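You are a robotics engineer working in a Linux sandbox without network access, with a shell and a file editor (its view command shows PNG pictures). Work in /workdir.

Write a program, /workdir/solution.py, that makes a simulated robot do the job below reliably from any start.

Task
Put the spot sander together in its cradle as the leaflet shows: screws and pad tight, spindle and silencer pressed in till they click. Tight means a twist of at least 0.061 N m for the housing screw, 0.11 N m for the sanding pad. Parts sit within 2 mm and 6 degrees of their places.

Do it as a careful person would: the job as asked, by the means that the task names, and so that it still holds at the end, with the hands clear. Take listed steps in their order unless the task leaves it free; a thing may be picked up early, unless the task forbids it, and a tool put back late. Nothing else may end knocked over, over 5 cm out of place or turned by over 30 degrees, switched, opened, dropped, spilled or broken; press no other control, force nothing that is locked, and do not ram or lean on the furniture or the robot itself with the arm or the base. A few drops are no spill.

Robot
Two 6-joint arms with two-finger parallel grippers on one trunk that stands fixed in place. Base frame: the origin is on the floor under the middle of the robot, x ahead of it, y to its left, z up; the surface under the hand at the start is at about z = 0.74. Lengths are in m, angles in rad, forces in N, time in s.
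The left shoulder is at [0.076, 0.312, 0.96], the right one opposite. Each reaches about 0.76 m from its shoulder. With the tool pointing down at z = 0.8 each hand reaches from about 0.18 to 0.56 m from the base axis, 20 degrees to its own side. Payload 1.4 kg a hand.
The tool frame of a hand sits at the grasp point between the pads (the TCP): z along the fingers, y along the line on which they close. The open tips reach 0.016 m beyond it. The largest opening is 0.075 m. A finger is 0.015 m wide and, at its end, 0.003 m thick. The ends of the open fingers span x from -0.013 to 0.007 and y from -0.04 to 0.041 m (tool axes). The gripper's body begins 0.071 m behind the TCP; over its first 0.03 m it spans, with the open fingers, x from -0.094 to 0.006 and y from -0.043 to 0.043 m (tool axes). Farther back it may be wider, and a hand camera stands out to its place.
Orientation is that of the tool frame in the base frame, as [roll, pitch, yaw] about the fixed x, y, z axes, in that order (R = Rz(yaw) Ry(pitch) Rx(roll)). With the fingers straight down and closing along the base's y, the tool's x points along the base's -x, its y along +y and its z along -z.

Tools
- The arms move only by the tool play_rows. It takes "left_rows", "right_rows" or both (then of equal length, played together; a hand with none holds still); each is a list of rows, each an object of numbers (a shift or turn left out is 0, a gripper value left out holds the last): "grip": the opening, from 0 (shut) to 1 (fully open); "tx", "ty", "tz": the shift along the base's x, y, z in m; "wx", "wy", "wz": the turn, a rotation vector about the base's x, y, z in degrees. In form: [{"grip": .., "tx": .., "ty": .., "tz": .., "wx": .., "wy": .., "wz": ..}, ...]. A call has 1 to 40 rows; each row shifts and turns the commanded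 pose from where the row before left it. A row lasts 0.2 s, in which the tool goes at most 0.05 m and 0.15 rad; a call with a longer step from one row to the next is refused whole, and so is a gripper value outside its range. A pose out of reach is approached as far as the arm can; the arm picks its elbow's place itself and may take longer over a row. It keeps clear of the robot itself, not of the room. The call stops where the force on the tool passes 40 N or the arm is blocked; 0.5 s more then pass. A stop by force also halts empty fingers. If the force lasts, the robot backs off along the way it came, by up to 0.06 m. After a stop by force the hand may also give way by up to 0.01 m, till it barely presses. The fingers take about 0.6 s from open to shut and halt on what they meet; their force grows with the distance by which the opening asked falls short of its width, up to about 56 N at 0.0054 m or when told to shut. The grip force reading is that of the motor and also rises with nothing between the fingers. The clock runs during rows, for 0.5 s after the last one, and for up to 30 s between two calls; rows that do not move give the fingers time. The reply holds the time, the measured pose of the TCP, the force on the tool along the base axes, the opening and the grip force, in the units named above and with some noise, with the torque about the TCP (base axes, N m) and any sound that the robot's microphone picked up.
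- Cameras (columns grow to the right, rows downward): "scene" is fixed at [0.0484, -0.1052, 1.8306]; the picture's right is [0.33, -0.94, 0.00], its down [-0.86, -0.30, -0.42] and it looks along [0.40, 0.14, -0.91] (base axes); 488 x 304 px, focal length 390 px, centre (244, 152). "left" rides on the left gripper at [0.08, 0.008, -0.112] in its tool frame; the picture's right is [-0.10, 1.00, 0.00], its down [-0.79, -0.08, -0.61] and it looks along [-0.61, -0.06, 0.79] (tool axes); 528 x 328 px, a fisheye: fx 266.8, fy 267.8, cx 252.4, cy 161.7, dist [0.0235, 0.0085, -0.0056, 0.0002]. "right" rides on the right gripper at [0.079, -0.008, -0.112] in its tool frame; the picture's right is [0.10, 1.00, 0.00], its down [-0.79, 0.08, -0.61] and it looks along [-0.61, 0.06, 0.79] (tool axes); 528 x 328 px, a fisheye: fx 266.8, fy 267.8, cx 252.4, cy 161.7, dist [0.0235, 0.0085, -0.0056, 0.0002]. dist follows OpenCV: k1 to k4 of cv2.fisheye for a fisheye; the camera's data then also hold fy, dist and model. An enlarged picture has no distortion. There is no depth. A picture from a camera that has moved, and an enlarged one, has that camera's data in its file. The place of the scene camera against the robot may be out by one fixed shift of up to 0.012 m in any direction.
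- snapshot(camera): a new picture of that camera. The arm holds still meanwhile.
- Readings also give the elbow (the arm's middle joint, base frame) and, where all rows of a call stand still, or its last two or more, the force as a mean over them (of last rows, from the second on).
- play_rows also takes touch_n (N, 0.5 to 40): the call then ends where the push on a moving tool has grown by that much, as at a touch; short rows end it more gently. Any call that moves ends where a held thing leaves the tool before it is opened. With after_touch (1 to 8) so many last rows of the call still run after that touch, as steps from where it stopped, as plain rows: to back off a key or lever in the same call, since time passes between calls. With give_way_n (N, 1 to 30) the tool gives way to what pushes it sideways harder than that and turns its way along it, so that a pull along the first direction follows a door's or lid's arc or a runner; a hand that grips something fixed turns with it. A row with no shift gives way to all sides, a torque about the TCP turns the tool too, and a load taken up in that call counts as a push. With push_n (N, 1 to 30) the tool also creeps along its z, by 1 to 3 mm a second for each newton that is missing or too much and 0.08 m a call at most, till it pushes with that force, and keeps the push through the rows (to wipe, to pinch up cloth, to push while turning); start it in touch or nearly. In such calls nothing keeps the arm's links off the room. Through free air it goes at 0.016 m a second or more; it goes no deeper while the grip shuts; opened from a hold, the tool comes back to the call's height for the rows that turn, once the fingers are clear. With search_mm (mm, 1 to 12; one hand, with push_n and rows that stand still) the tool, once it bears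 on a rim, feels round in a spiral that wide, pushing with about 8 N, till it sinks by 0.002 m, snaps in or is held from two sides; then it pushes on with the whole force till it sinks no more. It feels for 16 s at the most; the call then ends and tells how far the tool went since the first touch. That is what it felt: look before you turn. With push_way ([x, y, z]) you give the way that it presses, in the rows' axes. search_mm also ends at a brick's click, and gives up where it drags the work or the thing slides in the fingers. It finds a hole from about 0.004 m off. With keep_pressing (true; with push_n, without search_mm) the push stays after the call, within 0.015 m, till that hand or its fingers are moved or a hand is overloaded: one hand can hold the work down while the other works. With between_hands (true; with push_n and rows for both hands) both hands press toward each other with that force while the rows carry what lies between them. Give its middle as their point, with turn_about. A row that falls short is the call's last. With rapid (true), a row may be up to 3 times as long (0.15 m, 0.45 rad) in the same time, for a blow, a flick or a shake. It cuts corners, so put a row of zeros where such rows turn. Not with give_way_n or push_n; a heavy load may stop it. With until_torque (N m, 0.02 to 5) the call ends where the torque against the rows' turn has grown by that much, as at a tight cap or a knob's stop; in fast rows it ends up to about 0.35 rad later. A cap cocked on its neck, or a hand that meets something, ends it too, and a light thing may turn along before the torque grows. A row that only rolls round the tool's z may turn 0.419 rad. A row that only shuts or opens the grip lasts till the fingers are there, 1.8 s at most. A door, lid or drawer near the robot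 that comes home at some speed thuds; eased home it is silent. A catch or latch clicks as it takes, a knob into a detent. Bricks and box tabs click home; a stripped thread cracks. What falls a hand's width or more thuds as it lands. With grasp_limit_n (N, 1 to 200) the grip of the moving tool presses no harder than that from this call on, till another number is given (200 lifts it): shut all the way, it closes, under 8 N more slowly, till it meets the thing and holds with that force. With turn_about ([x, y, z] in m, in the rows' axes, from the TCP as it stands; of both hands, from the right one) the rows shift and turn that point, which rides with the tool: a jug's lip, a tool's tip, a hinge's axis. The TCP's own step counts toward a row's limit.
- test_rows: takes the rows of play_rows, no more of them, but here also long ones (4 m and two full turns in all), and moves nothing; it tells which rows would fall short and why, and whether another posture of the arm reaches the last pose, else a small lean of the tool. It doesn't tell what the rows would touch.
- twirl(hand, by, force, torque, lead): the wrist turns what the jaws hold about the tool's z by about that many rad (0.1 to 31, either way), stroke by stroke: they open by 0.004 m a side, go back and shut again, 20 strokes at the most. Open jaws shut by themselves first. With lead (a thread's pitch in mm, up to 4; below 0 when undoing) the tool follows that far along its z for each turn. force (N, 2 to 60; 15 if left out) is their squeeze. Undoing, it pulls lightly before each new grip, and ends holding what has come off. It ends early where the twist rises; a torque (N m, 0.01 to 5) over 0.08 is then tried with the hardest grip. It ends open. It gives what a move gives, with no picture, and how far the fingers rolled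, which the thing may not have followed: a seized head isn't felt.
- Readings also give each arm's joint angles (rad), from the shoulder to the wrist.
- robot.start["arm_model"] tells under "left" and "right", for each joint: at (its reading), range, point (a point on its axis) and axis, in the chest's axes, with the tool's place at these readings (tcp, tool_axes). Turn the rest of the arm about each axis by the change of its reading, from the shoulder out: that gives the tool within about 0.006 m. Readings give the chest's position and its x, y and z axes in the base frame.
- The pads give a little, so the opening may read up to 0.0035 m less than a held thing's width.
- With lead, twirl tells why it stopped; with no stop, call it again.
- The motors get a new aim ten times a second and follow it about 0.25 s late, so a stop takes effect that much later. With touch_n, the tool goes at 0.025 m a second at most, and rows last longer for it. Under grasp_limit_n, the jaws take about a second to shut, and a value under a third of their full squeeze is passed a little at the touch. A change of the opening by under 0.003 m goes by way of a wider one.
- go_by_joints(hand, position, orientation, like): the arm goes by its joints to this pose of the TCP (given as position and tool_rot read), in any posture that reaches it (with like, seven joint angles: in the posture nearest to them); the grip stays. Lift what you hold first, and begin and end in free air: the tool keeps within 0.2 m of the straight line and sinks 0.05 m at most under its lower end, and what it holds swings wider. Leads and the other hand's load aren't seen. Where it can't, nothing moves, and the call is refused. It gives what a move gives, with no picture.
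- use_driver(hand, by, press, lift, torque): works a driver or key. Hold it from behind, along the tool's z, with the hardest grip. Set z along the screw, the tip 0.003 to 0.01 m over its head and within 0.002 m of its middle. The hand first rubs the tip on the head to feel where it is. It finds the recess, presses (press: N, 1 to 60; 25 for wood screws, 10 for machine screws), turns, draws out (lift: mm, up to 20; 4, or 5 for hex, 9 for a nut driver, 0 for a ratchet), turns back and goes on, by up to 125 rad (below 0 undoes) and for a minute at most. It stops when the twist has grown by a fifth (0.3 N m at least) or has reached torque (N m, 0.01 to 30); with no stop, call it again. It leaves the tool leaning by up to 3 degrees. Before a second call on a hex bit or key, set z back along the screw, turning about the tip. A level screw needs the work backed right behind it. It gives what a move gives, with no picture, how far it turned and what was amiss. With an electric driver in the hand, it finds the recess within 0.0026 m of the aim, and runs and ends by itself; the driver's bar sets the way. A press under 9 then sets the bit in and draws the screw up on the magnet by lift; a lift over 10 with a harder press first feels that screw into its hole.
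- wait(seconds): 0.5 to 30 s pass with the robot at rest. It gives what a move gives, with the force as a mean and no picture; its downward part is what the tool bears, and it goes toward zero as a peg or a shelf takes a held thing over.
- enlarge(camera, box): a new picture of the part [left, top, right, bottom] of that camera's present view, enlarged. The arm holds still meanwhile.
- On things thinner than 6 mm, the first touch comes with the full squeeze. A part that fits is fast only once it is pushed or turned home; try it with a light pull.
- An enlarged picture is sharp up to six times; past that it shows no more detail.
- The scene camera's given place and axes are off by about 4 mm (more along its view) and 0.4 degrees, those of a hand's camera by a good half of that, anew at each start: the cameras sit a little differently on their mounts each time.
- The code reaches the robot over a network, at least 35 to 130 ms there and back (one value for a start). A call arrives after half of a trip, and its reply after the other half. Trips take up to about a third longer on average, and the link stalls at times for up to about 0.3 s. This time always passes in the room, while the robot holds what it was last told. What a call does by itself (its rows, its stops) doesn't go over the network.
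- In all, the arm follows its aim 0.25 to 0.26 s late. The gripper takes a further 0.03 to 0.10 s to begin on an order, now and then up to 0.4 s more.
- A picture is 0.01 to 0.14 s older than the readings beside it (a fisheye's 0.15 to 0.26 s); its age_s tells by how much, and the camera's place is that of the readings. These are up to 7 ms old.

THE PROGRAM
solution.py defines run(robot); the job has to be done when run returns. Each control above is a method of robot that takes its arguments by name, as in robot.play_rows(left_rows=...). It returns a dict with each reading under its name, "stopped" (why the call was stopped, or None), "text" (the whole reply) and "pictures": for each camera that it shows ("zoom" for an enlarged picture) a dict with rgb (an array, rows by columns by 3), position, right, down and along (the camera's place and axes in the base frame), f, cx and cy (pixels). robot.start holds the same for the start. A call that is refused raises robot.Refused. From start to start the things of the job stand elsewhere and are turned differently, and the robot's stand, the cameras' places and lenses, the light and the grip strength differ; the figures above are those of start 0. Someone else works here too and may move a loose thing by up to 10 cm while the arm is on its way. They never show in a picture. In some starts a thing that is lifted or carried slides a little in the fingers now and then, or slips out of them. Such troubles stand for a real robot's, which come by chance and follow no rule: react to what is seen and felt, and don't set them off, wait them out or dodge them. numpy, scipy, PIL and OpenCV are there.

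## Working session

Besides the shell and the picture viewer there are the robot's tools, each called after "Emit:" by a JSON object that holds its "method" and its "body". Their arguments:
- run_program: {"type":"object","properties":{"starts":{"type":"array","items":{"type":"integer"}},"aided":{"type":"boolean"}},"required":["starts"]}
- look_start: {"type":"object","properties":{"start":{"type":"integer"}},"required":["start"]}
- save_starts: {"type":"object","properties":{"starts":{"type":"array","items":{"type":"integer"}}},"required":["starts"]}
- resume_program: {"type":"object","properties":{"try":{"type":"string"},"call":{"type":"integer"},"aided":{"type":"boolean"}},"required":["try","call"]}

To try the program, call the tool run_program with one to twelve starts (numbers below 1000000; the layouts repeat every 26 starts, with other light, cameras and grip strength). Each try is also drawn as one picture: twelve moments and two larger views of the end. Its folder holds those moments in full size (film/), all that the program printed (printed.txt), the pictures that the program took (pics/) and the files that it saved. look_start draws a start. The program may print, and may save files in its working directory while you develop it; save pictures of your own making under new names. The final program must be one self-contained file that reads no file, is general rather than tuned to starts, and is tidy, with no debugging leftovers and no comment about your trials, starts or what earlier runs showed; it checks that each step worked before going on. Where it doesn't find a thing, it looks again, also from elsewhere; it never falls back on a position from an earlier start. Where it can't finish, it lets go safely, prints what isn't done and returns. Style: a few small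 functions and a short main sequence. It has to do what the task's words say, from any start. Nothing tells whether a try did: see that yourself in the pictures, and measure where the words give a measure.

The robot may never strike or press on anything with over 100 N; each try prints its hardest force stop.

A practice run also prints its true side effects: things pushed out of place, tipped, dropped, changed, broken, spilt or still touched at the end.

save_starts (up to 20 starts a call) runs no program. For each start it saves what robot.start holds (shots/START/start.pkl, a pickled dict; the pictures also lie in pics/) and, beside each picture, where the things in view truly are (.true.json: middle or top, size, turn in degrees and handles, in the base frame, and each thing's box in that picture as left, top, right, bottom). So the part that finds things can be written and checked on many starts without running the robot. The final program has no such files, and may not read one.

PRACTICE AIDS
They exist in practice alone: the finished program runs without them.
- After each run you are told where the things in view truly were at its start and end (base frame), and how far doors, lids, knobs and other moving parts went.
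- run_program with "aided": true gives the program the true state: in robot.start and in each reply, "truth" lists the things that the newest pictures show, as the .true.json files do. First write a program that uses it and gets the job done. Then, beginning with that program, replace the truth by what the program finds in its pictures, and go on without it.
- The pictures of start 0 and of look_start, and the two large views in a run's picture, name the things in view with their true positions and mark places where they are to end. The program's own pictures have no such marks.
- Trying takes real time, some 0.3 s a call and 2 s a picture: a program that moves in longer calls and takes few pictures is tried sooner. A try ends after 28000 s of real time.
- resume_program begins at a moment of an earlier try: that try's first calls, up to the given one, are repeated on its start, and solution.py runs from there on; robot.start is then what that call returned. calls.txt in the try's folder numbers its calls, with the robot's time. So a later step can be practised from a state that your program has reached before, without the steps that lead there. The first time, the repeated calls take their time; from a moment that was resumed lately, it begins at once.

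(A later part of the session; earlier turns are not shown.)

```bash
cd /workdir; cat src/i_steps.py; grep -n "def " src/h_hands.py src/g_bench.py src/k_main.py
```

```text
# ---------------------------------------------------------------- turning the rotor, the screws and the pad

def turn_rotor(bench, arm):
    """With a vane half in its slot, turns the rotor so that another slot is within reach, or last to its own place."""
    vane, rotor, slots = arm.held, bench.rotor, bench.free_slots(arm.held)
    axis, off = rotor.T[:3, 3], yaw_of(rotor.T) - yaw_of(rotor.goal)

    def ease(tools, turn):
        tools = turned(tools, axis, turn)
        return np.clip(bench.seat_ease(arm, vane, tools), 3 * np.minimum(arm.slack(tools), 0) - 4, 0.2).max()

    def worth(turn):
        onward = -10 * abs(wrap(off + turn, rotor.period))
        if slots:
            poses = np.array([rotor.T @ slot @ flat(yaw=a) for slot in slots for a in (0, np.pi)])
            onward = max(ease(poses @ inv(arm.in_hand), turn), ease(poses[:, None] @ vane.grasps[LEANS < 45 * DEG, 0], turn) - 1)
        return ease(vane.goal[None] @ inv(arm.in_hand), turn) + 1.2 * onward - 0.3 * abs(turn)
    target = off + max(-wrap(off, 36 * DEG) + np.array([-36, 0, 36]) * DEG, key=worth)
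    for _ in range(4):
        turn = wrap(target - yaw_of(rotor.T) + yaw_of(rotor.goal))
        log('   rotor off', wrap(yaw_of(rotor.T) - yaw_of(rotor.goal)) / DEG, 'turn', turn / DEG, fp(rotor.T))
        if abs(turn) < (5 if slots else 2) * DEG:
            return
        T = over_seat(arm, vane.seat.stop)
        arm.go(*[turned(T, axis, a) for a in np.linspace(0, turn + 5 * DEG * np.sign(turn), 10)], turned(T, axis, turn))
        rotor.sits = rotor.sits @ flat(yaw=turn)
        see_both(bench, arm)


def stroke_for(bench, part):
    """The arm that turns a threaded part best, and the tool's poses in a stroke, clockwise, in the part's frame.
    A good stroke is long, and begins with room for the fingers."""
    ways, obstacles, tools = [], bench.obstacles(part), level(part.goal, part.goal[2, 3]) @ part.grasps
    for arm in bench.arms:
        ease = hold_ease(arm, tools, part.hold.width, 0.02, obstacles, part.goal[2, 3] + part.hold.low + 3 * MM)
        able = (ease > -0.6) & (np.abs(LEANS) < 40 * DEG)[:, None] & (np.abs(arm.model.read_joints(tools)[..., 5]) < 1.7)
        for i, j in np.argwhere(able):
            on = (j - np.arange(42)) % len(HEADINGS)
            on = on[np.cumprod(able[i, on]) > 0]
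            if len(on) > 5:
                ways.append((np.log(len(on)) + 0.42 * ease[i, j] - 1.3 * max(LEANS[i] - 30 * DEG, 0), arm, part.grasps[i, on]))
    if not ways:
        raise Trouble(f'no hand can turn the {part.name}')
    return max(ways, key=lambda way: way[0])[1:]


def stroke_poses(part, grasps):
    """The tool's poses in a stroke. They lie so deep that the fingertips round a screw rest on the housing."""
    return level(part.T, part.goal[2, 3] - MM) @ grasps


def height_of(bench, arm, part):
    """Measures how high a threaded part still stands."""
    if not check_seat(bench, arm, part) or part.sits is None:
        raise Trouble(f'the {part.name} does not stand in its thread')
    return part.T[2, 3] - part.goal[2, 3]


def has_grip(arm, part, T):
    return abs(arm.width - part.hold.width + 1.2 * MM) < 2 * MM and np.linalg.norm(gap(arm.T, T)[:2]) < 4.5 * MM


def come_onto(bench, arm, part, grasps, force):
    """Looks at a threaded part from the start of a stroke, comes down and grips it; returns its height."""
    width = part.seat.thread.opening
    for _ in range(3):
        if arm.width < width - 3 * MM:
            arm.grip(width)
        bench.park(bench.other(arm))
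        arm.unsure = True
        bench.travel(arm, shifted(stroke_poses(part, grasps)[0], 0.026 * UP), width)
        height = height_of(bench, arm, part)
        T = stroke_poses(part, grasps)[0]
        arm.settle(shifted(T, 0.017 * UP), 0.01, 2 * MM, 3)
        arm.go(*[shifted(T, up * MM * UP) for up in (11, 6, 3, 0)])
        arm.grip(0, grasp_limit_n=force)
        log('   onto', force, fmt(gap(T, arm.T)), 'w %.1f' % (arm.width * 1e3), 'height %.1f' % (height * 1e3))
        if has_grip(arm, part, T):
            return height
    raise Trouble(f'the fingers miss the {part.name}')


def turn_so_far(arm, poses):
    return np.argmin([np.linalg.norm(gap(T, arm.T)[3:]) for T in poses]) * HEADINGS[1]


def quick_stroke(arm, part, poses):
    """Turns the gripped part along these poses, goes back over it with open fingers and grips it anew; returns the turn."""
    width = part.seat.thread.opening
    forth = [joints(arm.hand, arm.aim), *arm.aims_along(poses)[[*range(4, len(poses) - 1, 4), -1, -1]]]
    back = [arm.aim_for(T) for T in shifted(poses[:0:-6], 0.021 * UP)] + arm.drop(poses[0], 0.017)
    forth, back = arm.rows(forth, 0.1, 0.44), arm.rows([forth[-1], *back], 0.1, 0.44)
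    stopped = arm.play([*forth, forth[-1], *back, back[-1]], [0] * len(forth) + [width] * (len(back) + 1) + [0], rapid=True)
    miss = gap(arm.T, poses[0])[:3]
    log('   stroke', (len(poses) - 1) * 4, 'miss', miss @ arm.T[:3, :3] * 1e3, 'z %.1f' % (-miss[2] * 1e3), 'w %.1f' % (arm.width * 1e3), stopped[:60])
    along = unit(np.cross(arm.T[:3, 1], UP))
    arm.lead_by(0.4 * arm.change_for(shifted(arm.T, along * (along @ miss))))
    return turn_so_far(arm, poses) if stopped else (len(poses) - 1) * HEADINGS[1]


def run_down(bench, arm, part, grasps):
    """Turns a threaded part with a light grip until it should be tight; returns its height."""
    thread, ready = part.seat.thread, False
    for _ in range(90):
        if not ready or part.turns_left < 0.1:
            height = come_onto(bench, arm, part, grasps, thread.light)
            part.turns_left = max(part.turns_left, (height - 1.5 * MM) / thread.rest * thread.turns)
            if part.turns_left < 0.1:
                return height
        poses = stroke_poses(part, grasps[:int(part.turns_left * len(HEADINGS)) + 2])
        part.turns_left -= quick_stroke(arm, part, poses) / (2 * np.pi)
        ready = has_grip(arm, part, poses[0]) and not arm.unsure
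    raise Trouble(f'the {part.name} does not run down')


def firm_stroke(arm, part, poses, test):
    """Turns the gripped part slowly along these poses, bearing down on it, or as a test only until it takes the torque.
    Returns the turn, and whether the torque ended it."""
    thread, aims = part.seat.thread, arm.aims_along(poses)[[*range(1, len(poses)), -1]]
    if test:
        stopped = arm.move(aims, until_torque=thread.torque)
    else:
        stopped = arm.move([q + arm.strain(q, -thread.press * UP) for q in aims[::2]])
    log('   hard', turn_so_far(arm, poses) / DEG, test, stopped[30:60], 'w %.1f' % (arm.width * 1e3), (arm.T[:3, 3] - poses[int(turn_so_far(arm, poses) / HEADINGS[1] + .5)][:3, 3]) * 1e3)
    return turn_so_far(arm, poses), 'torque grew' in stopped


def screw_down(bench, part):
    """Runs a threaded part down and turns it on with a hard grip, until its torque has twice stopped the hand at once,
    or the fingers have slid two turns round the seated part."""
    arm, grasps = stroke_for(bench, part)
    log('##### screw down', part.name, arm.hand, len(grasps) * 4, 'lean', lean_of(grasps[0]))
    thread, stops, slid, height = part.seat.thread, 0, 0, run_down(bench, arm, part, grasps)
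    arm.grip(0, grasp_limit_n=thread.hard)
    for _ in range(30):
        turn, stopped = firm_stroke(arm, part, stroke_poses(part, grasps[:30]), slid >= thread.slide)
        stops, slid = stops + stopped if turn < 30 * DEG else 0, slid + turn * (height < MM)
        if stops == 2 or slid > 12:
            break
        height = come_onto(bench, arm, part, grasps, thread.hard)
    arm.grip(thread.opening)
    arm.rise(0.03)
    if stops < 2 and slid < 12 or height_of(bench, arm, part) > 1.5 * MM:
        raise Trouble(f'the {part.name} does not come tight')
src/h_hands.py:5:def best_grasp(bench, part, onward=True):
src/h_hands.py:14:def far_grasp(bench, part):
src/h_hands.py:24:def pick(bench, arm, part, grasp):
src/h_hands.py:47:def close_on(bench, arm, part, grasp):
src/h_hands.py:65:def squared(part, in_hand):
src/h_hands.py:75:def see_held(bench, arm, view=None, play=0.3):
src/h_hands.py:98:def let_go(bench, arm):
src/h_hands.py:107:def better_place(bench, arm):
src/h_hands.py:139:def set_down(bench, arm):
src/h_hands.py:148:def choose_twin(bench, first, second):
src/h_hands.py:156:def fetch(bench, part):
src/h_hands.py:183:def choose_seat(bench, arm, poses):
src/h_hands.py:192:def see_mate(bench, view, part):
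src/h_hands.py:199:def see_both(bench, arm):
src/h_hands.py:211:def outward(arm):
src/h_hands.py:217:def over_seat(arm, height, aside=(0, 0)):
src/h_hands.py:222:def align(bench, arm, aside, fine):
src/h_hands.py:246:def feel_in(bench, arm):
src/h_hands.py:273:def slide_home(bench, arm, height):
src/h_hands.py:289:def click_home(bench, arm):
src/h_hands.py:301:def check_seat(bench, arm, part):
src/h_hands.py:304:    def stand(height):
src/h_hands.py:332:def put_in(bench, arm):
src/g_bench.py:5:def at(x, y, z, degrees=0):
src/g_bench.py:9:def level(T, z=0.0):
src/g_bench.py:13:def resting(T, rest):
src/g_bench.py:18:def at_rest(thing, T):
src/g_bench.py:34:    def __init__(self, robot):
src/g_bench.py:65:    def centre_on(self, p):
src/g_bench.py:71:    def free_slots(self, *taken):
src/g_bench.py:75:    def standing_in(self, rack):
src/g_bench.py:78:    def other(self, arm):
src/g_bench.py:81:    def obstacles(self, *left_out):
src/g_bench.py:85:    def sander(self):
src/g_bench.py:89:    def travel(self, arm, goal, width=None):
src/g_bench.py:106:    def park(self, arm):
src/g_bench.py:112:    def look(self, arm, p, radius, *subjects):
src/g_bench.py:120:    def viewpoint(self, arm, p, distance, offset=0.0, lean=10 * DEG):
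src/g_bench.py:131:    def sight_on(self, arm, things, p, radius, reach, cov=np.zeros((6, 6))):
src/g_bench.py:150:    def sight(self, arm, p=(0, -0.005, 0.04), radius=0.075, reach=0.008):
src/g_bench.py:153:    def refit(self, view, part, among, cov, reach=0):
src/g_bench.py:162:    def locate(self, arm, part, reach):
src/g_bench.py:179:    def locate_in_rack(self, arm, part, reach):
src/g_bench.py:192:    def seat_ease(self, arm, part, tools):
src/g_bench.py:199:    def goal_ease(self, arm, part):
src/g_bench.py:204:    def pick_ease(self, arm, part):
src/g_bench.py:214:def hover(part):
src/k_main.py:8:def get_ready(bench):
src/k_main.py:23:def calibrate(bench, arm, views, radius, reach):
src/k_main.py:30:def look_from(bench, part, T):
src/k_main.py:39:def recover(bench, part):
src/k_main.py:59:def persist(bench, part, step):
src/k_main.py:75:def mount(bench, part):
src/k_main.py:76:    def step():
src/k_main.py:83:def tighten(bench, part):
src/k_main.py:84:    def step():
src/k_main.py:91:def clear_hands(bench):
src/k_main.py:102:def steps_of(bench):
src/k_main.py:111:def run(robot):
```

```bash
cd /workdir; awk '/===== 3 /,/===== 6 /' runs/025_start19/log.txt | cut -c1-170 | head -120
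```

```text
82 ===== 3 fitting the rotor
82 ##### rotor right ease 1.18 direct True lean 12.0
84    located [0.0 -0.7 0.0 0.0 0.0 -0.6]
86    width 31.1 in hand err [-0.5 -0.0 -0.7]
88    held [0.65] [0.1 0.1 0.1 -0.6 0.1 -0.6]
88    seat ease 0.97 heading 9.37 lean 12.18
92    miss out -0.81 across -0.02 z -0.8 [-0.01  0.25 -0.03] False [-4.  7.  4. -4. -3. -2.]
94    down 0 out 0.08 across -0.21 in by 2.4 [ 0.02  0.19 -0.05]
98    result 0.85 375 [-0.3 0.1 -0.3 0.2 -0.9 0.0]
98    TRUE slotted rotor [ 0.  1. 55.] 126.0 0
98 == saved 3 rotor real 374 sim 161.2
98 ===== 4 fitting the cylinder
98 ##### cylinder left ease 0.69 direct False lean 30.0
101    located [-1.9 0.1 0.0 0.0 -0.0 -0.4]
103    width 55.1 in hand err [-0.4 0.0 -1.1]
105    held [0.77] [-2.3 0.1 -0.2 -0.2 0.2 -0.3]
105    better place [(np.float64(1.2166874496411477), np.int64(27))] [-130.0 40.0 0.0 0.0 0.0 -48.0]
110 ##### cylinder right ease 1.11 direct True lean 12.0
113    located [-2.6 -1.0 0.0 0.0 0.0 0.0]
115    width 55.4 in hand err [-0.3 -0.0 -0.6]
117    held [0.81] [0.3 0.1 -0.0 0.1 -0.1 0.3]
117    seat ease 0.94 heading 32.18 lean 11.81
121    miss out -1.45 across -0.82 z -1.3 [-0.09  0.33 -0.3 ] False [-4.  7.  4. -4. -3. -2.]
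123    miss out -0.26 across 0.52 z -0.1 [ 0.32  0.18 -0.3 ] True [ 1.  9.  6. -4. -7. -5.]
125    miss out -0.26 across 0.11 z -0.6 [ 0.19  0.2  -0.1 ] True [ 0.  9.  5. -4. -8. -3.]
127    down 0 out 0.15 across 0.02 in by 5.6 [ 0.29  0.08 -0.1 ]
129    home 3.0 out 0.30 across 0.13 height 0.3 [ 0.4  -0.29  0.31]
133    result 0.84 264 [-0.2 -0.0 0.1 0.3 -0.2 -0.2]
133    TRUE motor cylinder [ 1.  0. 56.] -90.0 0
133 == saved 4 cylinder real 478 sim 219.6
133 ===== 5 fitting the vane
133 ##### vane right ease 0.62 direct True lean 24.0
135    in rack 0.71 [-0.0 0.0 0.0 0.2 -1.0 0.5] [60.8 238.0 0.0 0.0 -0.0 0.1]
135    located [0.3 -1.9 -0.1 0.2 -1.0 0.4]
138    in rack 0.71 [0.0 -0.1 0.0 1.8 0.1 0.9] [60.0 238.7 0.0 0.0 -0.0 0.0]
138    width 2.2 in hand err [1.7 0.0 -0.9]
140    see VANE 0.55 68 [0.7 0.2 0.4 0.3 -2.3 -0.1]
140    seat ease 0.84 heading 18.31 lean 21.7
142    see VANE 0.57 68 [-0.2 -0.0 -0.0 -0.4 1.1 0.0]
144    see VANE 0.56 67 [-0.1 -0.0 0.0 -0.3 0.8 -0.0]
144    miss out -0.61 across 0.71 z 0.5 [ 0.52 -0.95  0.  ] False [-4.  7.  4. -4. -3. -2.]
146    see VANE 0.54 65 [-0.1 -0.0 0.0 -0.3 0.8 -0.0]
146    miss out 0.20 across 0.06 z 0.3 [ 0.12 -0.51  0.18] True [-1.  5.  4. -4. -1. -3.]
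148    down 0 out 0.94 across 0.12 in by 4.5 [0.07 0.02 0.84]
150    home 3.0 out 0.48 across 0.16 height 8.2 [0.09 0.16 0.27]
150    rotor off 0.54 turn -0.54 [-0.4 0.1 44.0 0.0 0.0 -17.2]
155    result 0.63 32 [0.0 -0.1 0.2 0.3 0.1 0.7]
155    TRUE rotor vane [-10.  -4.  56.] 19.0 0
155 == saved 5 vane real 544 sim 246.2
155 ===== 6 fitting the vane
```

```bash
cd /workdir; awk '/===== 6 /,/^3[0-9][0-9] /' runs/025_start19/log.txt | cut -c1-170 | head -100; sed -n 183,348p src/h_hands.py
```

```text
155 ===== 6 fitting the vane
155 ##### vane left ease 0.6 direct True lean 30.0
158    in rack 0.85 [-0.1 -0.1 -0.0 -0.5 -1.0 -0.9] [58.4 239.1 0.0 0.0 -0.0 -0.0]
158    located [-2.2 0.6 -0.1 -0.5 -1.0 -0.9]
161    see VANE 0.39 6 [-0.0 -0.3 -0.0 1.7 -0.1 -0.7]
161    in rack 0.39 [-0.0 -0.3 -0.0 1.7 -0.1 -0.7] [59.2 240.1 0.0 0.0 -0.1 0.1]
161    width 1.6 in hand err [-2.0 -0.0 -0.4]
163    seat ease 0.59 heading -52.28 lean 30.02
167    miss out 0.58 across -1.19 z 2.4 [-0.27 -0.25 -0.38] False [-4.  7.  4. -4. -3. -2.]
169    miss out -0.99 across -0.61 z -1.4 [-0.19 -0.28  0.02] True [ 2. 10. -8.  5. -8. -3.]
171    miss out 0.68 across -0.09 z 1.1 [-0.13 -0.49  0.11] True [  1.  14. -11.  10. -10.  -3.]
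173    down 0 out 0.57 across -0.21 in by 4.2 [-0.04 -0.42 -0.34]
175    home 3.0 out -1.21 across -0.12 height 11.1 [ 0.2  -0.07 -0.18]
175    rotor off 1.11 turn 34.89 [1.2 1.1 44.0 0.0 0.0 -16.7]
177    rotor off 35.19 turn 0.81 [0.7 0.5 44.0 0.0 0.0 17.4]
182    result 0.69 27 [-0.0 -0.2 1.1 -0.1 0.1 1.2]
182    TRUE rotor vane [-10.   4.  56.] -17.0 0
182    TRUE rotor vane [ -6. -10.  56.] 50.0 0
182 == saved 6 vane real 627 sim 283.6
182 ===== 7 fitting the vane
182 ##### vane left ease 0.5 direct True lean 36.0
184    in rack 0.89 [-0.1 -0.0 -0.0 -0.3 -1.3 -0.8] [59.2 238.6 0.0 0.0 -0.1 -0.0]
184    located [-0.7 -1.2 -0.2 -0.3 -1.3 -0.9]
187    see VANE 0.0 0 [0.0 0.0 -0.0 0.0 0.0 0.0]
187    in rack 0.0 [0.0 0.0 -0.0 0.0 0.0 0.0] [59.3 238.3 -0.0 0.0 -0.1 -0.1]
187    regrip 1.9 [-2.2 -0.3 -1.7 -0.2 0.3 -0.0]
191    see VANE 0.0 0 [0.0 0.0 0.0 0.0 0.0 0.0]
191    in rack 0.0 [0.0 0.0 0.0 0.0 0.0 0.0] [59.5 239.4 -0.0 0.0 -0.1 -0.2]
191    regrip 2.2 [-2.9 -0.9 -1.7 0.2 0.3 0.1]
195    see VANE 0.44 9 [-0.0 -0.1 -0.0 0.9 -0.1 1.3]
195    in rack 0.44 [-0.0 -0.1 -0.0 0.9 -0.1 1.3] [59.2 238.7 -0.0 0.0 -0.1 -0.3]
195    width 1.6 in hand err [-1.5 0.0 0.1]
197    seat ease 0.42 heading -53.75 lean 35.68
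201    miss out -0.16 across -1.85 z -0.0 [-0.16  0.03 -0.22] False [-4.  7.  4. -4. -3. -2.]
203    miss out 0.09 across 0.82 z -0.3 [-0.02 -0.79  0.24] True [  2.  10.  -4.   2. -11.  -3.]
205    miss out 0.33 across -0.34 z 1.8 [-0.21 -0.47  0.32] True [  1.  10.  -5.   3. -13.  -2.]
207    down 0 out -1.02 across -0.01 in by 2.6 [ 0.45 -0.03  0.36]
209    home 3.0 out -1.64 across 0.11 height 10.9 [ 0.42 -0.09  0.53]
209    rotor off 36.1 turn -0.1 [0.8 1.3 44.0 0.0 0.0 18.3]
214    see VANE 0.56 25 [-0.0 -0.0 -0.1 -0.1 0.0 -0.6]
214    result 0.56 25 [-0.0 -0.0 -0.1 -0.1 0.0 -0.6]
214    TRUE rotor vane [  9. -10.  56.] -54.0 0
214    TRUE rotor vane [-11.   4.  56.] -18.0 0
214    TRUE rotor vane [ -7. -10.  56.] 51.0 0
214 == saved 7 vane real 714 sim 323.0
214 ===== 8 fitting the vane
214 ##### vane left ease 0.44 direct True lean 36.0
216    in rack 0.88 [-0.1 -0.1 -0.0 -0.2 -1.2 -0.9] [59.2 238.9 -0.0 0.0 -0.1 -0.2]
216    located [-0.7 0.4 -0.2 -0.3 -1.2 -0.8]
219    see VANE 0.5 7 [-0.0 -0.2 0.0 1.6 -0.1 -1.2]
219    in rack 0.5 [-0.0 -0.2 0.0 1.6 -0.1 -1.2] [59.1 238.4 -0.0 0.0 -0.1 -0.3]
219    width 1.9 in hand err [-1.8 0.0 0.3]
221    seat ease 0.35 heading -89.73 lean 35.99
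225    miss out -0.21 across -0.57 z 1.7 [-0.53 -0.04  0.14] False [-4.  7.  4. -4. -3. -2.]
227    miss out 0.44 across 0.38 z 0.9 [-0.23 -0.13 -0.29] True [-1.  4.  4. -1. -4. -1.]
229    miss out -0.94 across 0.01 z -1.5 [-0.43  0.31 -0.02] True [-3.  1.  8. -6. -0. -6.]
231    down 0 out -1.07 across 0.61 in by 2.9 [0.13 0.68 0.33]
233    home 3.0 out -1.00 across 0.74 height 11.1 [0.06 0.41 0.93]
233    rotor off 36.45 turn -36.45 [1.7 1.5 44.0 0.0 0.0 18.7]
235    see CRADLE 0.33 978 [0.1 2.7 -0.3 0.7 -0.1 -0.0]
235    see CRADLE 0.33 978 [0.2 2.7 -0.3 0.7 -0.1 -0.0]
236    see CRADLE 0.41 1066 [0.1 2.2 -0.7 0.7 -0.1 0.1]
236    see CRADLE 0.41 1066 [0.1 2.3 -0.6 0.7 -0.2 0.1]
236 TROUBLE the cradle is out of sight
237    seat ease 0.35 heading -17.74 lean 37.05
238    resync [2.0 1.9 4.0 0.3 -0.8 0.4]
241    see CRADLE 0.56 950 [-2.8 -0.3 1.0 -0.1 0.0 0.6]
241    see CRADLE 0.56 950 [-2.8 -0.3 1.0 -0.1 0.0 0.6]
243    see CRADLE 0.56 934 [-1.1 0.2 -0.1 0.1 -0.2 0.4]
243    see CRADLE 0.56 934 [-1.1 0.2 -0.1 0.1 -0.2 0.4]
243    miss out -3.98 across -1.41 z -4.1 [0.57 0.5  0.45] False [-4.  7.  4. -4. -3. -2.]
245    see CRADLE 0.57 940 [-0.2 0.3 0.3 0.0 -0.1 0.4]
245    see CRADLE 0.57 940 [-0.2 0.3 0.3 0.0 -0.1 0.4]
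245    miss out -2.69 across -2.61 z -3.6 [0.59 0.54 0.23] True [  1.   5.  13.  -2. -10.  -7.]
247    see CRADLE 0.58 962 [0.2 -0.1 0.2 -0.0 -0.1 0.4]
247    see CRADLE 0.58 962 [0.2 -0.1 0.2 -0.0 -0.1 0.4]
247    miss out 1.59 across -0.64 z -4.9 [ 0.52 -0.18  0.02] True [  1.   7.  14.   3. -20. -10.]
249    see CRADLE 0.59 955 [-1.3 0.4 -0.0 0.3 0.1 0.3]
249    see CRADLE 0.59 955 [-1.3 0.4 -0.0 0.3 0.1 0.3]
249    miss out -0.25 across -1.12 z -4.2 [0.73 0.07 0.32] True [  0.  14.  10.  -0. -21.  -6.]
251    see CRADLE 0.57 951 [-1.2 -0.6 -0.0 0.2 0.0 0.2]
251    see CRADLE 0.57 951 [-1.2 -0.6 -0.0 0.2 0.0 0.2]
251    miss out -0.20 across -1.80 z -3.7 [ 0.41 -0.    0.31] True [  1.  20.   6.  -0. -24.  -7.]
253    see CRADLE 0.58 960 [-0.6 -0.1 -0.2 0.3 -0.0 0.2]
253    see CRADLE 0.58 960 [-0.6 -0.1 -0.2 0.3 -0.0 0.2]
253    miss out 0.13 across -2.18 z -3.4 [ 0.49 -0.02 -0.02] True [  1.  22.   4.  -0. -25.  -8.]
255    see CRADLE 0.57 957 [-0.3 -0.2 -0.1 0.2 -0.1 0.2]
255    see CRADLE 0.57 956 [-0.3 -0.2 -0.1 0.2 -0.1 0.2]
255    miss out -0.44 across -1.89 z -3.6 [ 0.61 -0.11 -0.12] False [ -2.  27.  -0.   0. -20.  -8.]
257    see CRADLE 0.55 935 [-1.1 -0.5 -0.3 0.3 -0.2 -0.1]
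257    see CRADLE 0.55 935 [-1.1 -0.5 -0.3 0.3 -0.2 -0.1]
257    down 0 out -0.93 across -4.63 in by -7.1 [ 0.55  0.92 -0.38]
259    see CRADLE 0.56 957 [0.5 0.0 0.1 0.1 -0.3 0.2]
259    see CRADLE 0.56 958 [0.5 0.0 0.1 0.1 -0.3 0.2]
259    miss out -2.12 across -0.20 z -4.7 [0.11 0.46 0.13] True [ -6.  32.  -3.   2. -12.  -6.]
261    see CRADLE 0.56 951 [-0.3 -0.2 -0.1 0.1 -0.3 0.0]
261    see CRADLE 0.56 951 [-0.3 -0.2 -0.1 0.1 -0.3 0.0]
261    miss out -1.65 across -1.26 z -3.8 [0.06 0.37 0.05] True [ -7.  32.   4.  -0. -14.  -8.]
263    see CRADLE 0.55 953 [-0.1 -0.4 -0.4 0.1 -0.2 -0.1]
263    see CRADLE 0.55 953 [-0.1 -0.4 -0.4 0.1 -0.2 -0.1]
def choose_seat(bench, arm, poses):
    """Of the poses on its mate that are as good as each other, gives the held part the one that suits the hold."""
    part = arm.held
    actual, planned = (part.seat.mate.T @ poses @ inv(in_hand) for in_hand in (arm.in_hand, arm.planned))
    ease = np.max([bench.seat_ease(arm, part, actual), bench.seat_ease(arm, part, planned) - 1, arm.slack(actual) - 20], 0)
    part.seat = part.seat._replace(pose=poses[ease.argmax()])
    log('   seat ease', ease.max(), 'heading', head_of(over_seat(arm, 0)), 'lean', lean_of(over_seat(arm, 0)))


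def see_mate(bench, view, part):
    mate = part.seat.mate
    found = bench.refit(view, mate, bench.sander(), mate.play)
    if found.match > 0.4:
        mate.sits = level(inv(mate.seat.mate.T) @ found.T, mate.sits[2, 3])


def see_both(bench, arm):
    """Looks at the held part and at its mate in one picture; returns the nudge that would take the part home."""
    part, T = arm.held, arm.T @ arm.in_hand
    low, high = np.array([*part.goal[:2, 3] * 0.7, max(part.goal[2, 3] - 0.03, 0.02)]), carry(T, part.shape.high * UP)
    view = bench.sight(arm, (low + high) / 2, max(0.058, np.linalg.norm(high - low) / 2 + part.shape.high[0]))
    see_mate(bench, view, part)
    view.blockers = [b for b in view.blockers if b[0] is not part.shape] + [(t.shape, t.T, 0.3 * MM) for t in bench.sander()]
    if part.shape is not VANE or (arm.T @ arm.in_hand)[2, 3] > part.goal[2, 3] + part.seat.depth + MM:
        see_held(bench, arm, view)
    return gap(arm.T @ arm.in_hand, part.goal)


def outward(arm):
    """The level directions away from the shoulder and across."""
    a = arm.model.true_joints(arm.q)[0]
    return np.array([[np.cos(a), np.sin(a), 0], [-np.sin(a), np.cos(a), 0]])


def over_seat(arm, height, aside=(0, 0)):
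    """The tool's pose with the held part that high over its goal, and that far outward and across."""
    return shifted(arm.held.goal, height * UP + aside @ outward(arm)) @ inv(arm.in_hand)


def align(bench, arm, aside, fine):
    """Brings the held part over its seat, and leaves in the arm's lead what it took to get it there."""
    height = arm.held.seat.depth + 5 * MM
    for k in range(7):
        aims = arm.drop(over_seat(arm, height, aside), fine=fine)
        arm.move(aims, 0.02)
        see_both(bench, arm)
        T = over_seat(arm, height, aside)
        miss = gap(arm.T @ arm.in_hand, T @ arm.in_hand)
        out, across = outward(arm) @ miss[:3]
        log('   miss out %.2f across %.2f z %.1f' % (out / MM, across / MM, miss[2] / MM), miss[3:] / DEG, fine, (arm.lead * 1e3).round())
        coarse, fine = not fine, abs(arm.change_for(T)[0]) < 0.006
        done = fine and abs(across) < 0.35 * MM and abs(out) < 1.2 * MM and abs(miss[2]) < 3.2 * MM and np.abs(miss[3:]).max() < 1.7 * DEG
        aim = aims[-1] + arm.change_for(T, fine) * (0.8 if coarse else 0.6) * ([0, 1, 1, 1, 0, 0] if done else 1)
        if coarse and fine:
            aim[0] = arm.q[0]
        arm.lead_by(aim - arm.aim_for(T))
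        if done:
            break


LANDINGS = np.array([(-1, 0.2), (-2, 0.2), (-1, 0), (0, 0.2), (-2.5, 0.6), (-1.5, -0.3), (-0.5, 0.9), (-1.5, -0.6)]) * MM


def feel_in(bench, arm):
    """Lowers the held part until it has entered its seat, and tells how high over its goal it then is.

    A part pressed on a rim slides most easily outward, so it lands a little inward and is swept across the mouth.
    """
    depth, stop = arm.held.seat.depth, arm.held.seat.stop
    play, tilt = {SPINDLE: (3.2 * MM, 0.15), SCREW: (1.1 * MM, 0.3)}.get(arm.held.shape, (1.1 * MM, 0.15))
    for k, aside in enumerate(LANDINGS):
        align(bench, arm, aside, k > 0)
        arm.go(*[over_seat(arm, depth - down * MM, aside) for down in range(-4, 6)])
        for nudge in range(3):
            miss = see_both(bench, arm)
            (out, across), inside = outward(arm) @ miss[:3], depth + miss[2]
            log('   down', nudge, 'out %.2f across %.2f' % (out / MM, across / MM), 'in by %.1f' % (inside / MM), miss[3:] / DEG)
            if inside > min(1.8 * MM, 0.55 * (depth - stop)) and np.hypot(out, across) < play + tilt * inside:
                return -miss[2]
            if nudge == 2 or abs(across) > 1.2 * MM or out < -1.6 * MM:
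                break
            if nudge == 0 and (out > 0.3 * MM or inside < -0.3 * MM):
                arm.shove((min(inside, 0) - 2 * MM) * UP + (out + 2.5 * MM) * (out > 0) * outward(arm)[0], 0.001)
            else:
                arm.wiggle(0.03 if inside > MM else 0.02)
        if inside > 2 * MM:
            arm.rise(inside + 0.008, 0.005)
    raise Trouble(f'the {arm.held.name} does not go in')


def slide_home(bench, arm, height):
    """Lowers a part that has entered its seat to where it is let go, or as far as it will go."""
    depth, stop = arm.held.seat.depth, arm.held.seat.stop
    near = 0.7 * MM
    for extra in np.array([3, 3, 6, 6, 9]) * MM:
        if height < stop + near:
            return
        if near > 0.7 * MM:
            arm.go(over_seat(arm, max(height - 4 * MM, stop - extra)), step=0.006)
            arm.wiggle(0.025)
        arm.go(*[over_seat(arm, h) for h in np.arange(height - 0.012, stop, -0.012)], over_seat(arm, stop - extra), step=0.004)
        miss = see_both(bench, arm)
        log('   home', extra / MM, 'out %.2f across %.2f' % tuple(outward(arm) @ miss[:3] / MM), 'height %.1f' % (-miss[2] / MM), miss[3:] / DEG)
        height, near = -miss[2], np.clip((depth - stop) / 3, 1.6 * MM, 3 * MM)


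def click_home(bench, arm):
    """Presses the held part down, ever harder, until it clicks."""
    q = arm.aim_for(over_seat(arm, 0))
    for force in (4, 8, 12, 16, 22):
        if not arm.clicked:
            arm.press(q, force)
    arm.move([q], 0.015)
    log('   clicked', arm.clicked, fmt(gap(arm.T @ arm.in_hand, arm.held.goal)))
    if not arm.clicked:
        raise Trouble(f'the {arm.held.name} does not click')


def check_seat(bench, arm, part):
    """Looks for a part in or on its seat. It then sits there, or stands on the cradle to be taken again; tells whether it showed.
    A part that has been turned in its thread stays there."""
    def stand(height):
        part.sits, part.rack = None, Rack(bench.cradle, shifted(part.goal, height * UP))
    seat, thread = part.seat, part.seat.thread
    rest, caught = (thread.rest, part.turns_left < thread.turns) if thread else (0, False)
    height = rest * max(part.turns_left, 0) / thread.turns if thread else 0
    stand(height)
    view = bench.sight(arm, (carry(part.T, part.shape.high * UP) + 0.03 * UP) / 2, 0.06 + part.shape.high[0] / 2 + 0.1 * part.T[2, 3])
    see_mate(bench, view, part)
    stand(height)
    play, wide = (0.15, doubt((0.4, 0.4, 3), (0.6, 0.6, 4))) if part.shape is SCREW else (0.5, doubt(3, (5, 5, 8)))
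    found = bench.refit(view, part, bench.sander() + [part], doubt((play, play, 3), (4 * play, 4 * play, 4)), 0.004)
    if found.match < (0.45 if part.shape is VANE else 0.6):
        for height in np.linspace(0, rest, 3) if caught else np.arange(0, seat.depth + 0.004, 0.006):
            stand(height)
            other = bench.refit(view, part, bench.sander() + [part], wide, 0.003 if caught else 0.008)
            found = other if other.match > found.match + 0.08 and other.count > (0.5 if thread else 0.7) * found.count else found
    off, shown = gap(part.goal, found.T), found.match > 0.45
    log('   result', found.match, found.count, fmt(off))
    high, aside, tilt = (3.5, 3.5, 12) if part.shape is VANE else (2.5 if seat.clicks or thread else 1.3, 1.8, 3)
    if shown and off[2] < rest + high * MM and np.hypot(*off[:2]) < aside * MM and np.hypot(*off[3:5]) < tilt * DEG:
        part.sits, part.rack = level(inv(seat.mate.T) @ found.T, seat.pose[2, 3] + off[2] * bool(thread)), None
    elif caught:
        part.sits, part.rack, shown = seat.pose, None, False
    else:
        part.rack = Rack(bench.cradle, found.T) if shown else None
    return shown


def put_in(bench, arm):
    """Takes the held part to its seat, lets it go there and looks how it sits."""
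    part = arm.held
    choose_seat(bench, arm, np.array([slot @ flat(yaw=a) for slot in bench.free_slots() for a in (0, np.pi)])
                if part in bench.vanes else part.seats())
    bench.travel(arm, over_seat(arm, part.seat.depth + 0.018))
    see_both(bench, arm)
    arm.clicked = False
    slide_home(bench, arm, feel_in(bench, arm))
    if part in bench.vanes:
        turn_rotor(bench, arm)
        arm.shove(3.5 * MM * unit((bench.rotor.T[:3, 3] - part.goal[:3, 3]) * [1, 1, 0]), 0.002)
    if part.seat.clicks:
        click_home(bench, arm)
    let_go(bench, arm)
    if not check_seat(bench, arm, part):
        raise Trouble(f'the {part.name} does not show in its seat')
```

```bash
cd /workdir; ls runs/025_start19/ | grep -E "^o02(2[5-9]|3[0-9]|4[0-3])"; cat tools/mont.py; sed -n 85,160p src/g_bench.py; grep -n "TRUE" runs/025_start19/log.txt | sed -n 8,40p
```

```text
o0225_CRADLE.jpg
o0225_VANE.jpg
o0227_CRADLE.jpg
o0227_VANE.jpg
o0229_CRADLE.jpg
o0229_VANE.jpg
o0231_CRADLE.jpg
o0233_CRADLE.jpg
o0235_CRADLE.jpg
o0236_CRADLE.jpg
o0241_CRADLE.jpg
o0241_VANE.jpg
o0243_CRADLE.jpg
o0243_VANE.jpg
import sys
from PIL import Image, ImageDraw
def mont(files,out,cols=2,scale=1.0,label=True):
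    ims=[Image.open(f).convert('RGB') if isinstance(f,str) else Image.fromarray(f) for f in files]
    w=int(max(i.width for i in ims)*scale);h=int(max(i.height for i in ims)*scale)
    rows=(len(ims)+cols-1)//cols
    M=Image.new('RGB',(w*cols,h*rows))
    for k,i in enumerate(ims):
        i=i.resize((int(i.width*scale),int(i.height*scale)),Image.BICUBIC)
        if label and isinstance(files[k],str): ImageDraw.Draw(i).text((2,2),'/'.join(files[k].split('/')[-3:]).replace('/pics',''),fill=(255,255,0))
        M.paste(i,((k%cols)*w,(k//cols)*h))
    M.save(out)
if __name__=='__main__':
    mont(sys.argv[4:],sys.argv[1],int(sys.argv[2]),float(sys.argv[3]))
    def sander(self):
        """The cradle and what is fitted in it so far."""
        return [self.cradle] + [p for p in self.parts if p.sits is not None]

    def travel(self, arm, goal, width=None):
        self.busy, arm.lead, balls = arm, arm.LEAD, hand_balls(max(arm.width, width or 0))
        if arm.held:
            own = arm.held.balls()
            balls = np.vstack([balls, np.c_[carry(arm.in_hand, own[:, :3]), own[:, 3]]])
        for again in (False, True):
            up, down = route(arm, goal, balls, self.obstacles() + self.other(arm).limbs())
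            if arm.go(*up, *up[-1:], *down[:1], *down, width=width) not in ('', SHORT):
                raise Trouble(f'the {arm.hand} arm was stopped on its way')
            off = gap(arm.T, goal)
            if again or not arm.unsure and np.linalg.norm(off[:3]) < 0.014 and np.linalg.norm(off[3:]) < 3 * DEG:
                break
            log('   resync', fmt(off))
            arm.find_aim()
        if np.linalg.norm(gap(arm.T, goal)[:3]) > 0.03:
            raise Trouble(f'the {arm.hand} arm does not get there')

    def park(self, arm):
        side = 1 if arm.hand == 'left' else -1
        T = tool(np.array([0.29, 0.35 * side, 0.94]) + arm.model.base, 0.2 * side, 10 * DEG)
        if np.linalg.norm(gap(arm.T, T)[:3]) > 0.03:
            self.travel(arm, T)

    def look(self, arm, p, radius, *subjects):
        """A view in which all but the subjects block the sight."""
        view = arm.look(p, radius)
        things = self.obstacles(*subjects) + self.other(arm).body()
        things += [(a.held.shape, a.T @ a.in_hand) for a in self.arms if a.held and a.held not in subjects]
        view.blockers += [(shape, T, 1.5 * MM) for shape, T in things]
        return view

    def viewpoint(self, arm, p, distance, offset=0.0, lean=10 * DEG):
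        """The tool pose nearest to that lean from which the camera has p in sight, clear of the fingers."""
        for lean in np.arange(lean, 60 * DEG, 4 * DEG):
            T = tool((0, 0, 0), arm.bearing(p) + offset, lean)
            T = shifted(T, p - carry(T @ arm.lens, [0, -distance * np.sin(12 * DEG), distance * np.cos(12 * DEG)]))
            while clearance(T[None], hand_balls(WIDEST), self.obstacles())[0] < 0.015 or T[2, 3] < 0.04:
                T = shifted(T, 0.01 * UP)
            if arm.slack(T) > 0.16:
                break
        return T

    def sight_on(self, arm, things, p, radius, reach, cov=np.zeros((6, 6))):
        """Corrects the arm by a look at things that stand together, the first of them at a place known to cov.
        Returns the view, placed where they show it to be."""
        base = things[0]
        for wider in (1, 1.5):
            view = self.look(arm, np.array(p), radius * wider, *things)
            group, fits = [(t.shape, inv(base.T) @ t.T) for t in things], []
            for farther in (1, 2.5):
                fits.append(search(view, group, base.T, doubt(10, min(150 * reach * farther, 4)), reach * farther, enough=0.65))
                if fits[-1].match > 0.62:
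                    break
            found = max(fits, key=lambda found: found.match)
            if found.match > 0.42:
                seen_from = inv(found.T) @ view.T
                base.place = arm.learn(view, found, base.T, cov)
                arm.pin(view, base.T @ seen_from)
                return view
        raise Trouble(f'the {base.name} is out of sight')

    def sight(self, arm, p=(0, -0.005, 0.04), radius=0.075, reach=0.008):
        return self.sight_on(arm, self.sander(), p, radius, reach)

    def refit(self, view, part, among, cov, reach=0):
        """Measures in such a view how one of those things stands, with all that sits on it."""
        others, own = view.blockers, [t for t in among if t is part or t.sits is not None and t.seat.mate is part]
        group = [(t.shape, inv(part.T) @ t.T) for t in own]
        view.blockers = [b for b in others if b[0] is not part.shape] + [(t.shape, t.T, 0.3 * MM) for t in among if t not in own]
        found = search(view, group, part.T, cov, reach, enough=0.6) if reach else fit([view], group, part.T, cov, (6, 4, 3, 2))
        view.blockers = others
        return found
155:214    TRUE rotor vane [  9. -10.  56.] -54.0 0
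156:214    TRUE rotor vane [-11.   4.  56.] -18.0 0
157:214    TRUE rotor vane [ -7. -10.  56.] 51.0 0
```

```bash
cd /workdir; r=runs/025_start19; python3 tools/mont.py v/m.png 3 0.9 $r/o0229_CRADLE.jpg $r/o0231_CRADLE.jpg $r/o0233_CRADLE.jpg $r/o0235_CRADLE.jpg $r/o0236_CRADLE.jpg $r/o0241_CRADLE.jpg; sed -n 232,237p $r/calls.txt | cut -c1-200; ls $r/pics | sed -n 1,5p
```

```text
232 347.3 s play_rows
233 347.4 s enlarge
234 350.5 s play_rows
235 350.6 s enlarge
236 351.6 s enlarge
237 355.7 s play_rows
000_left.json
000_left.png
000_right.json
000_right.png
000_scene.json
```

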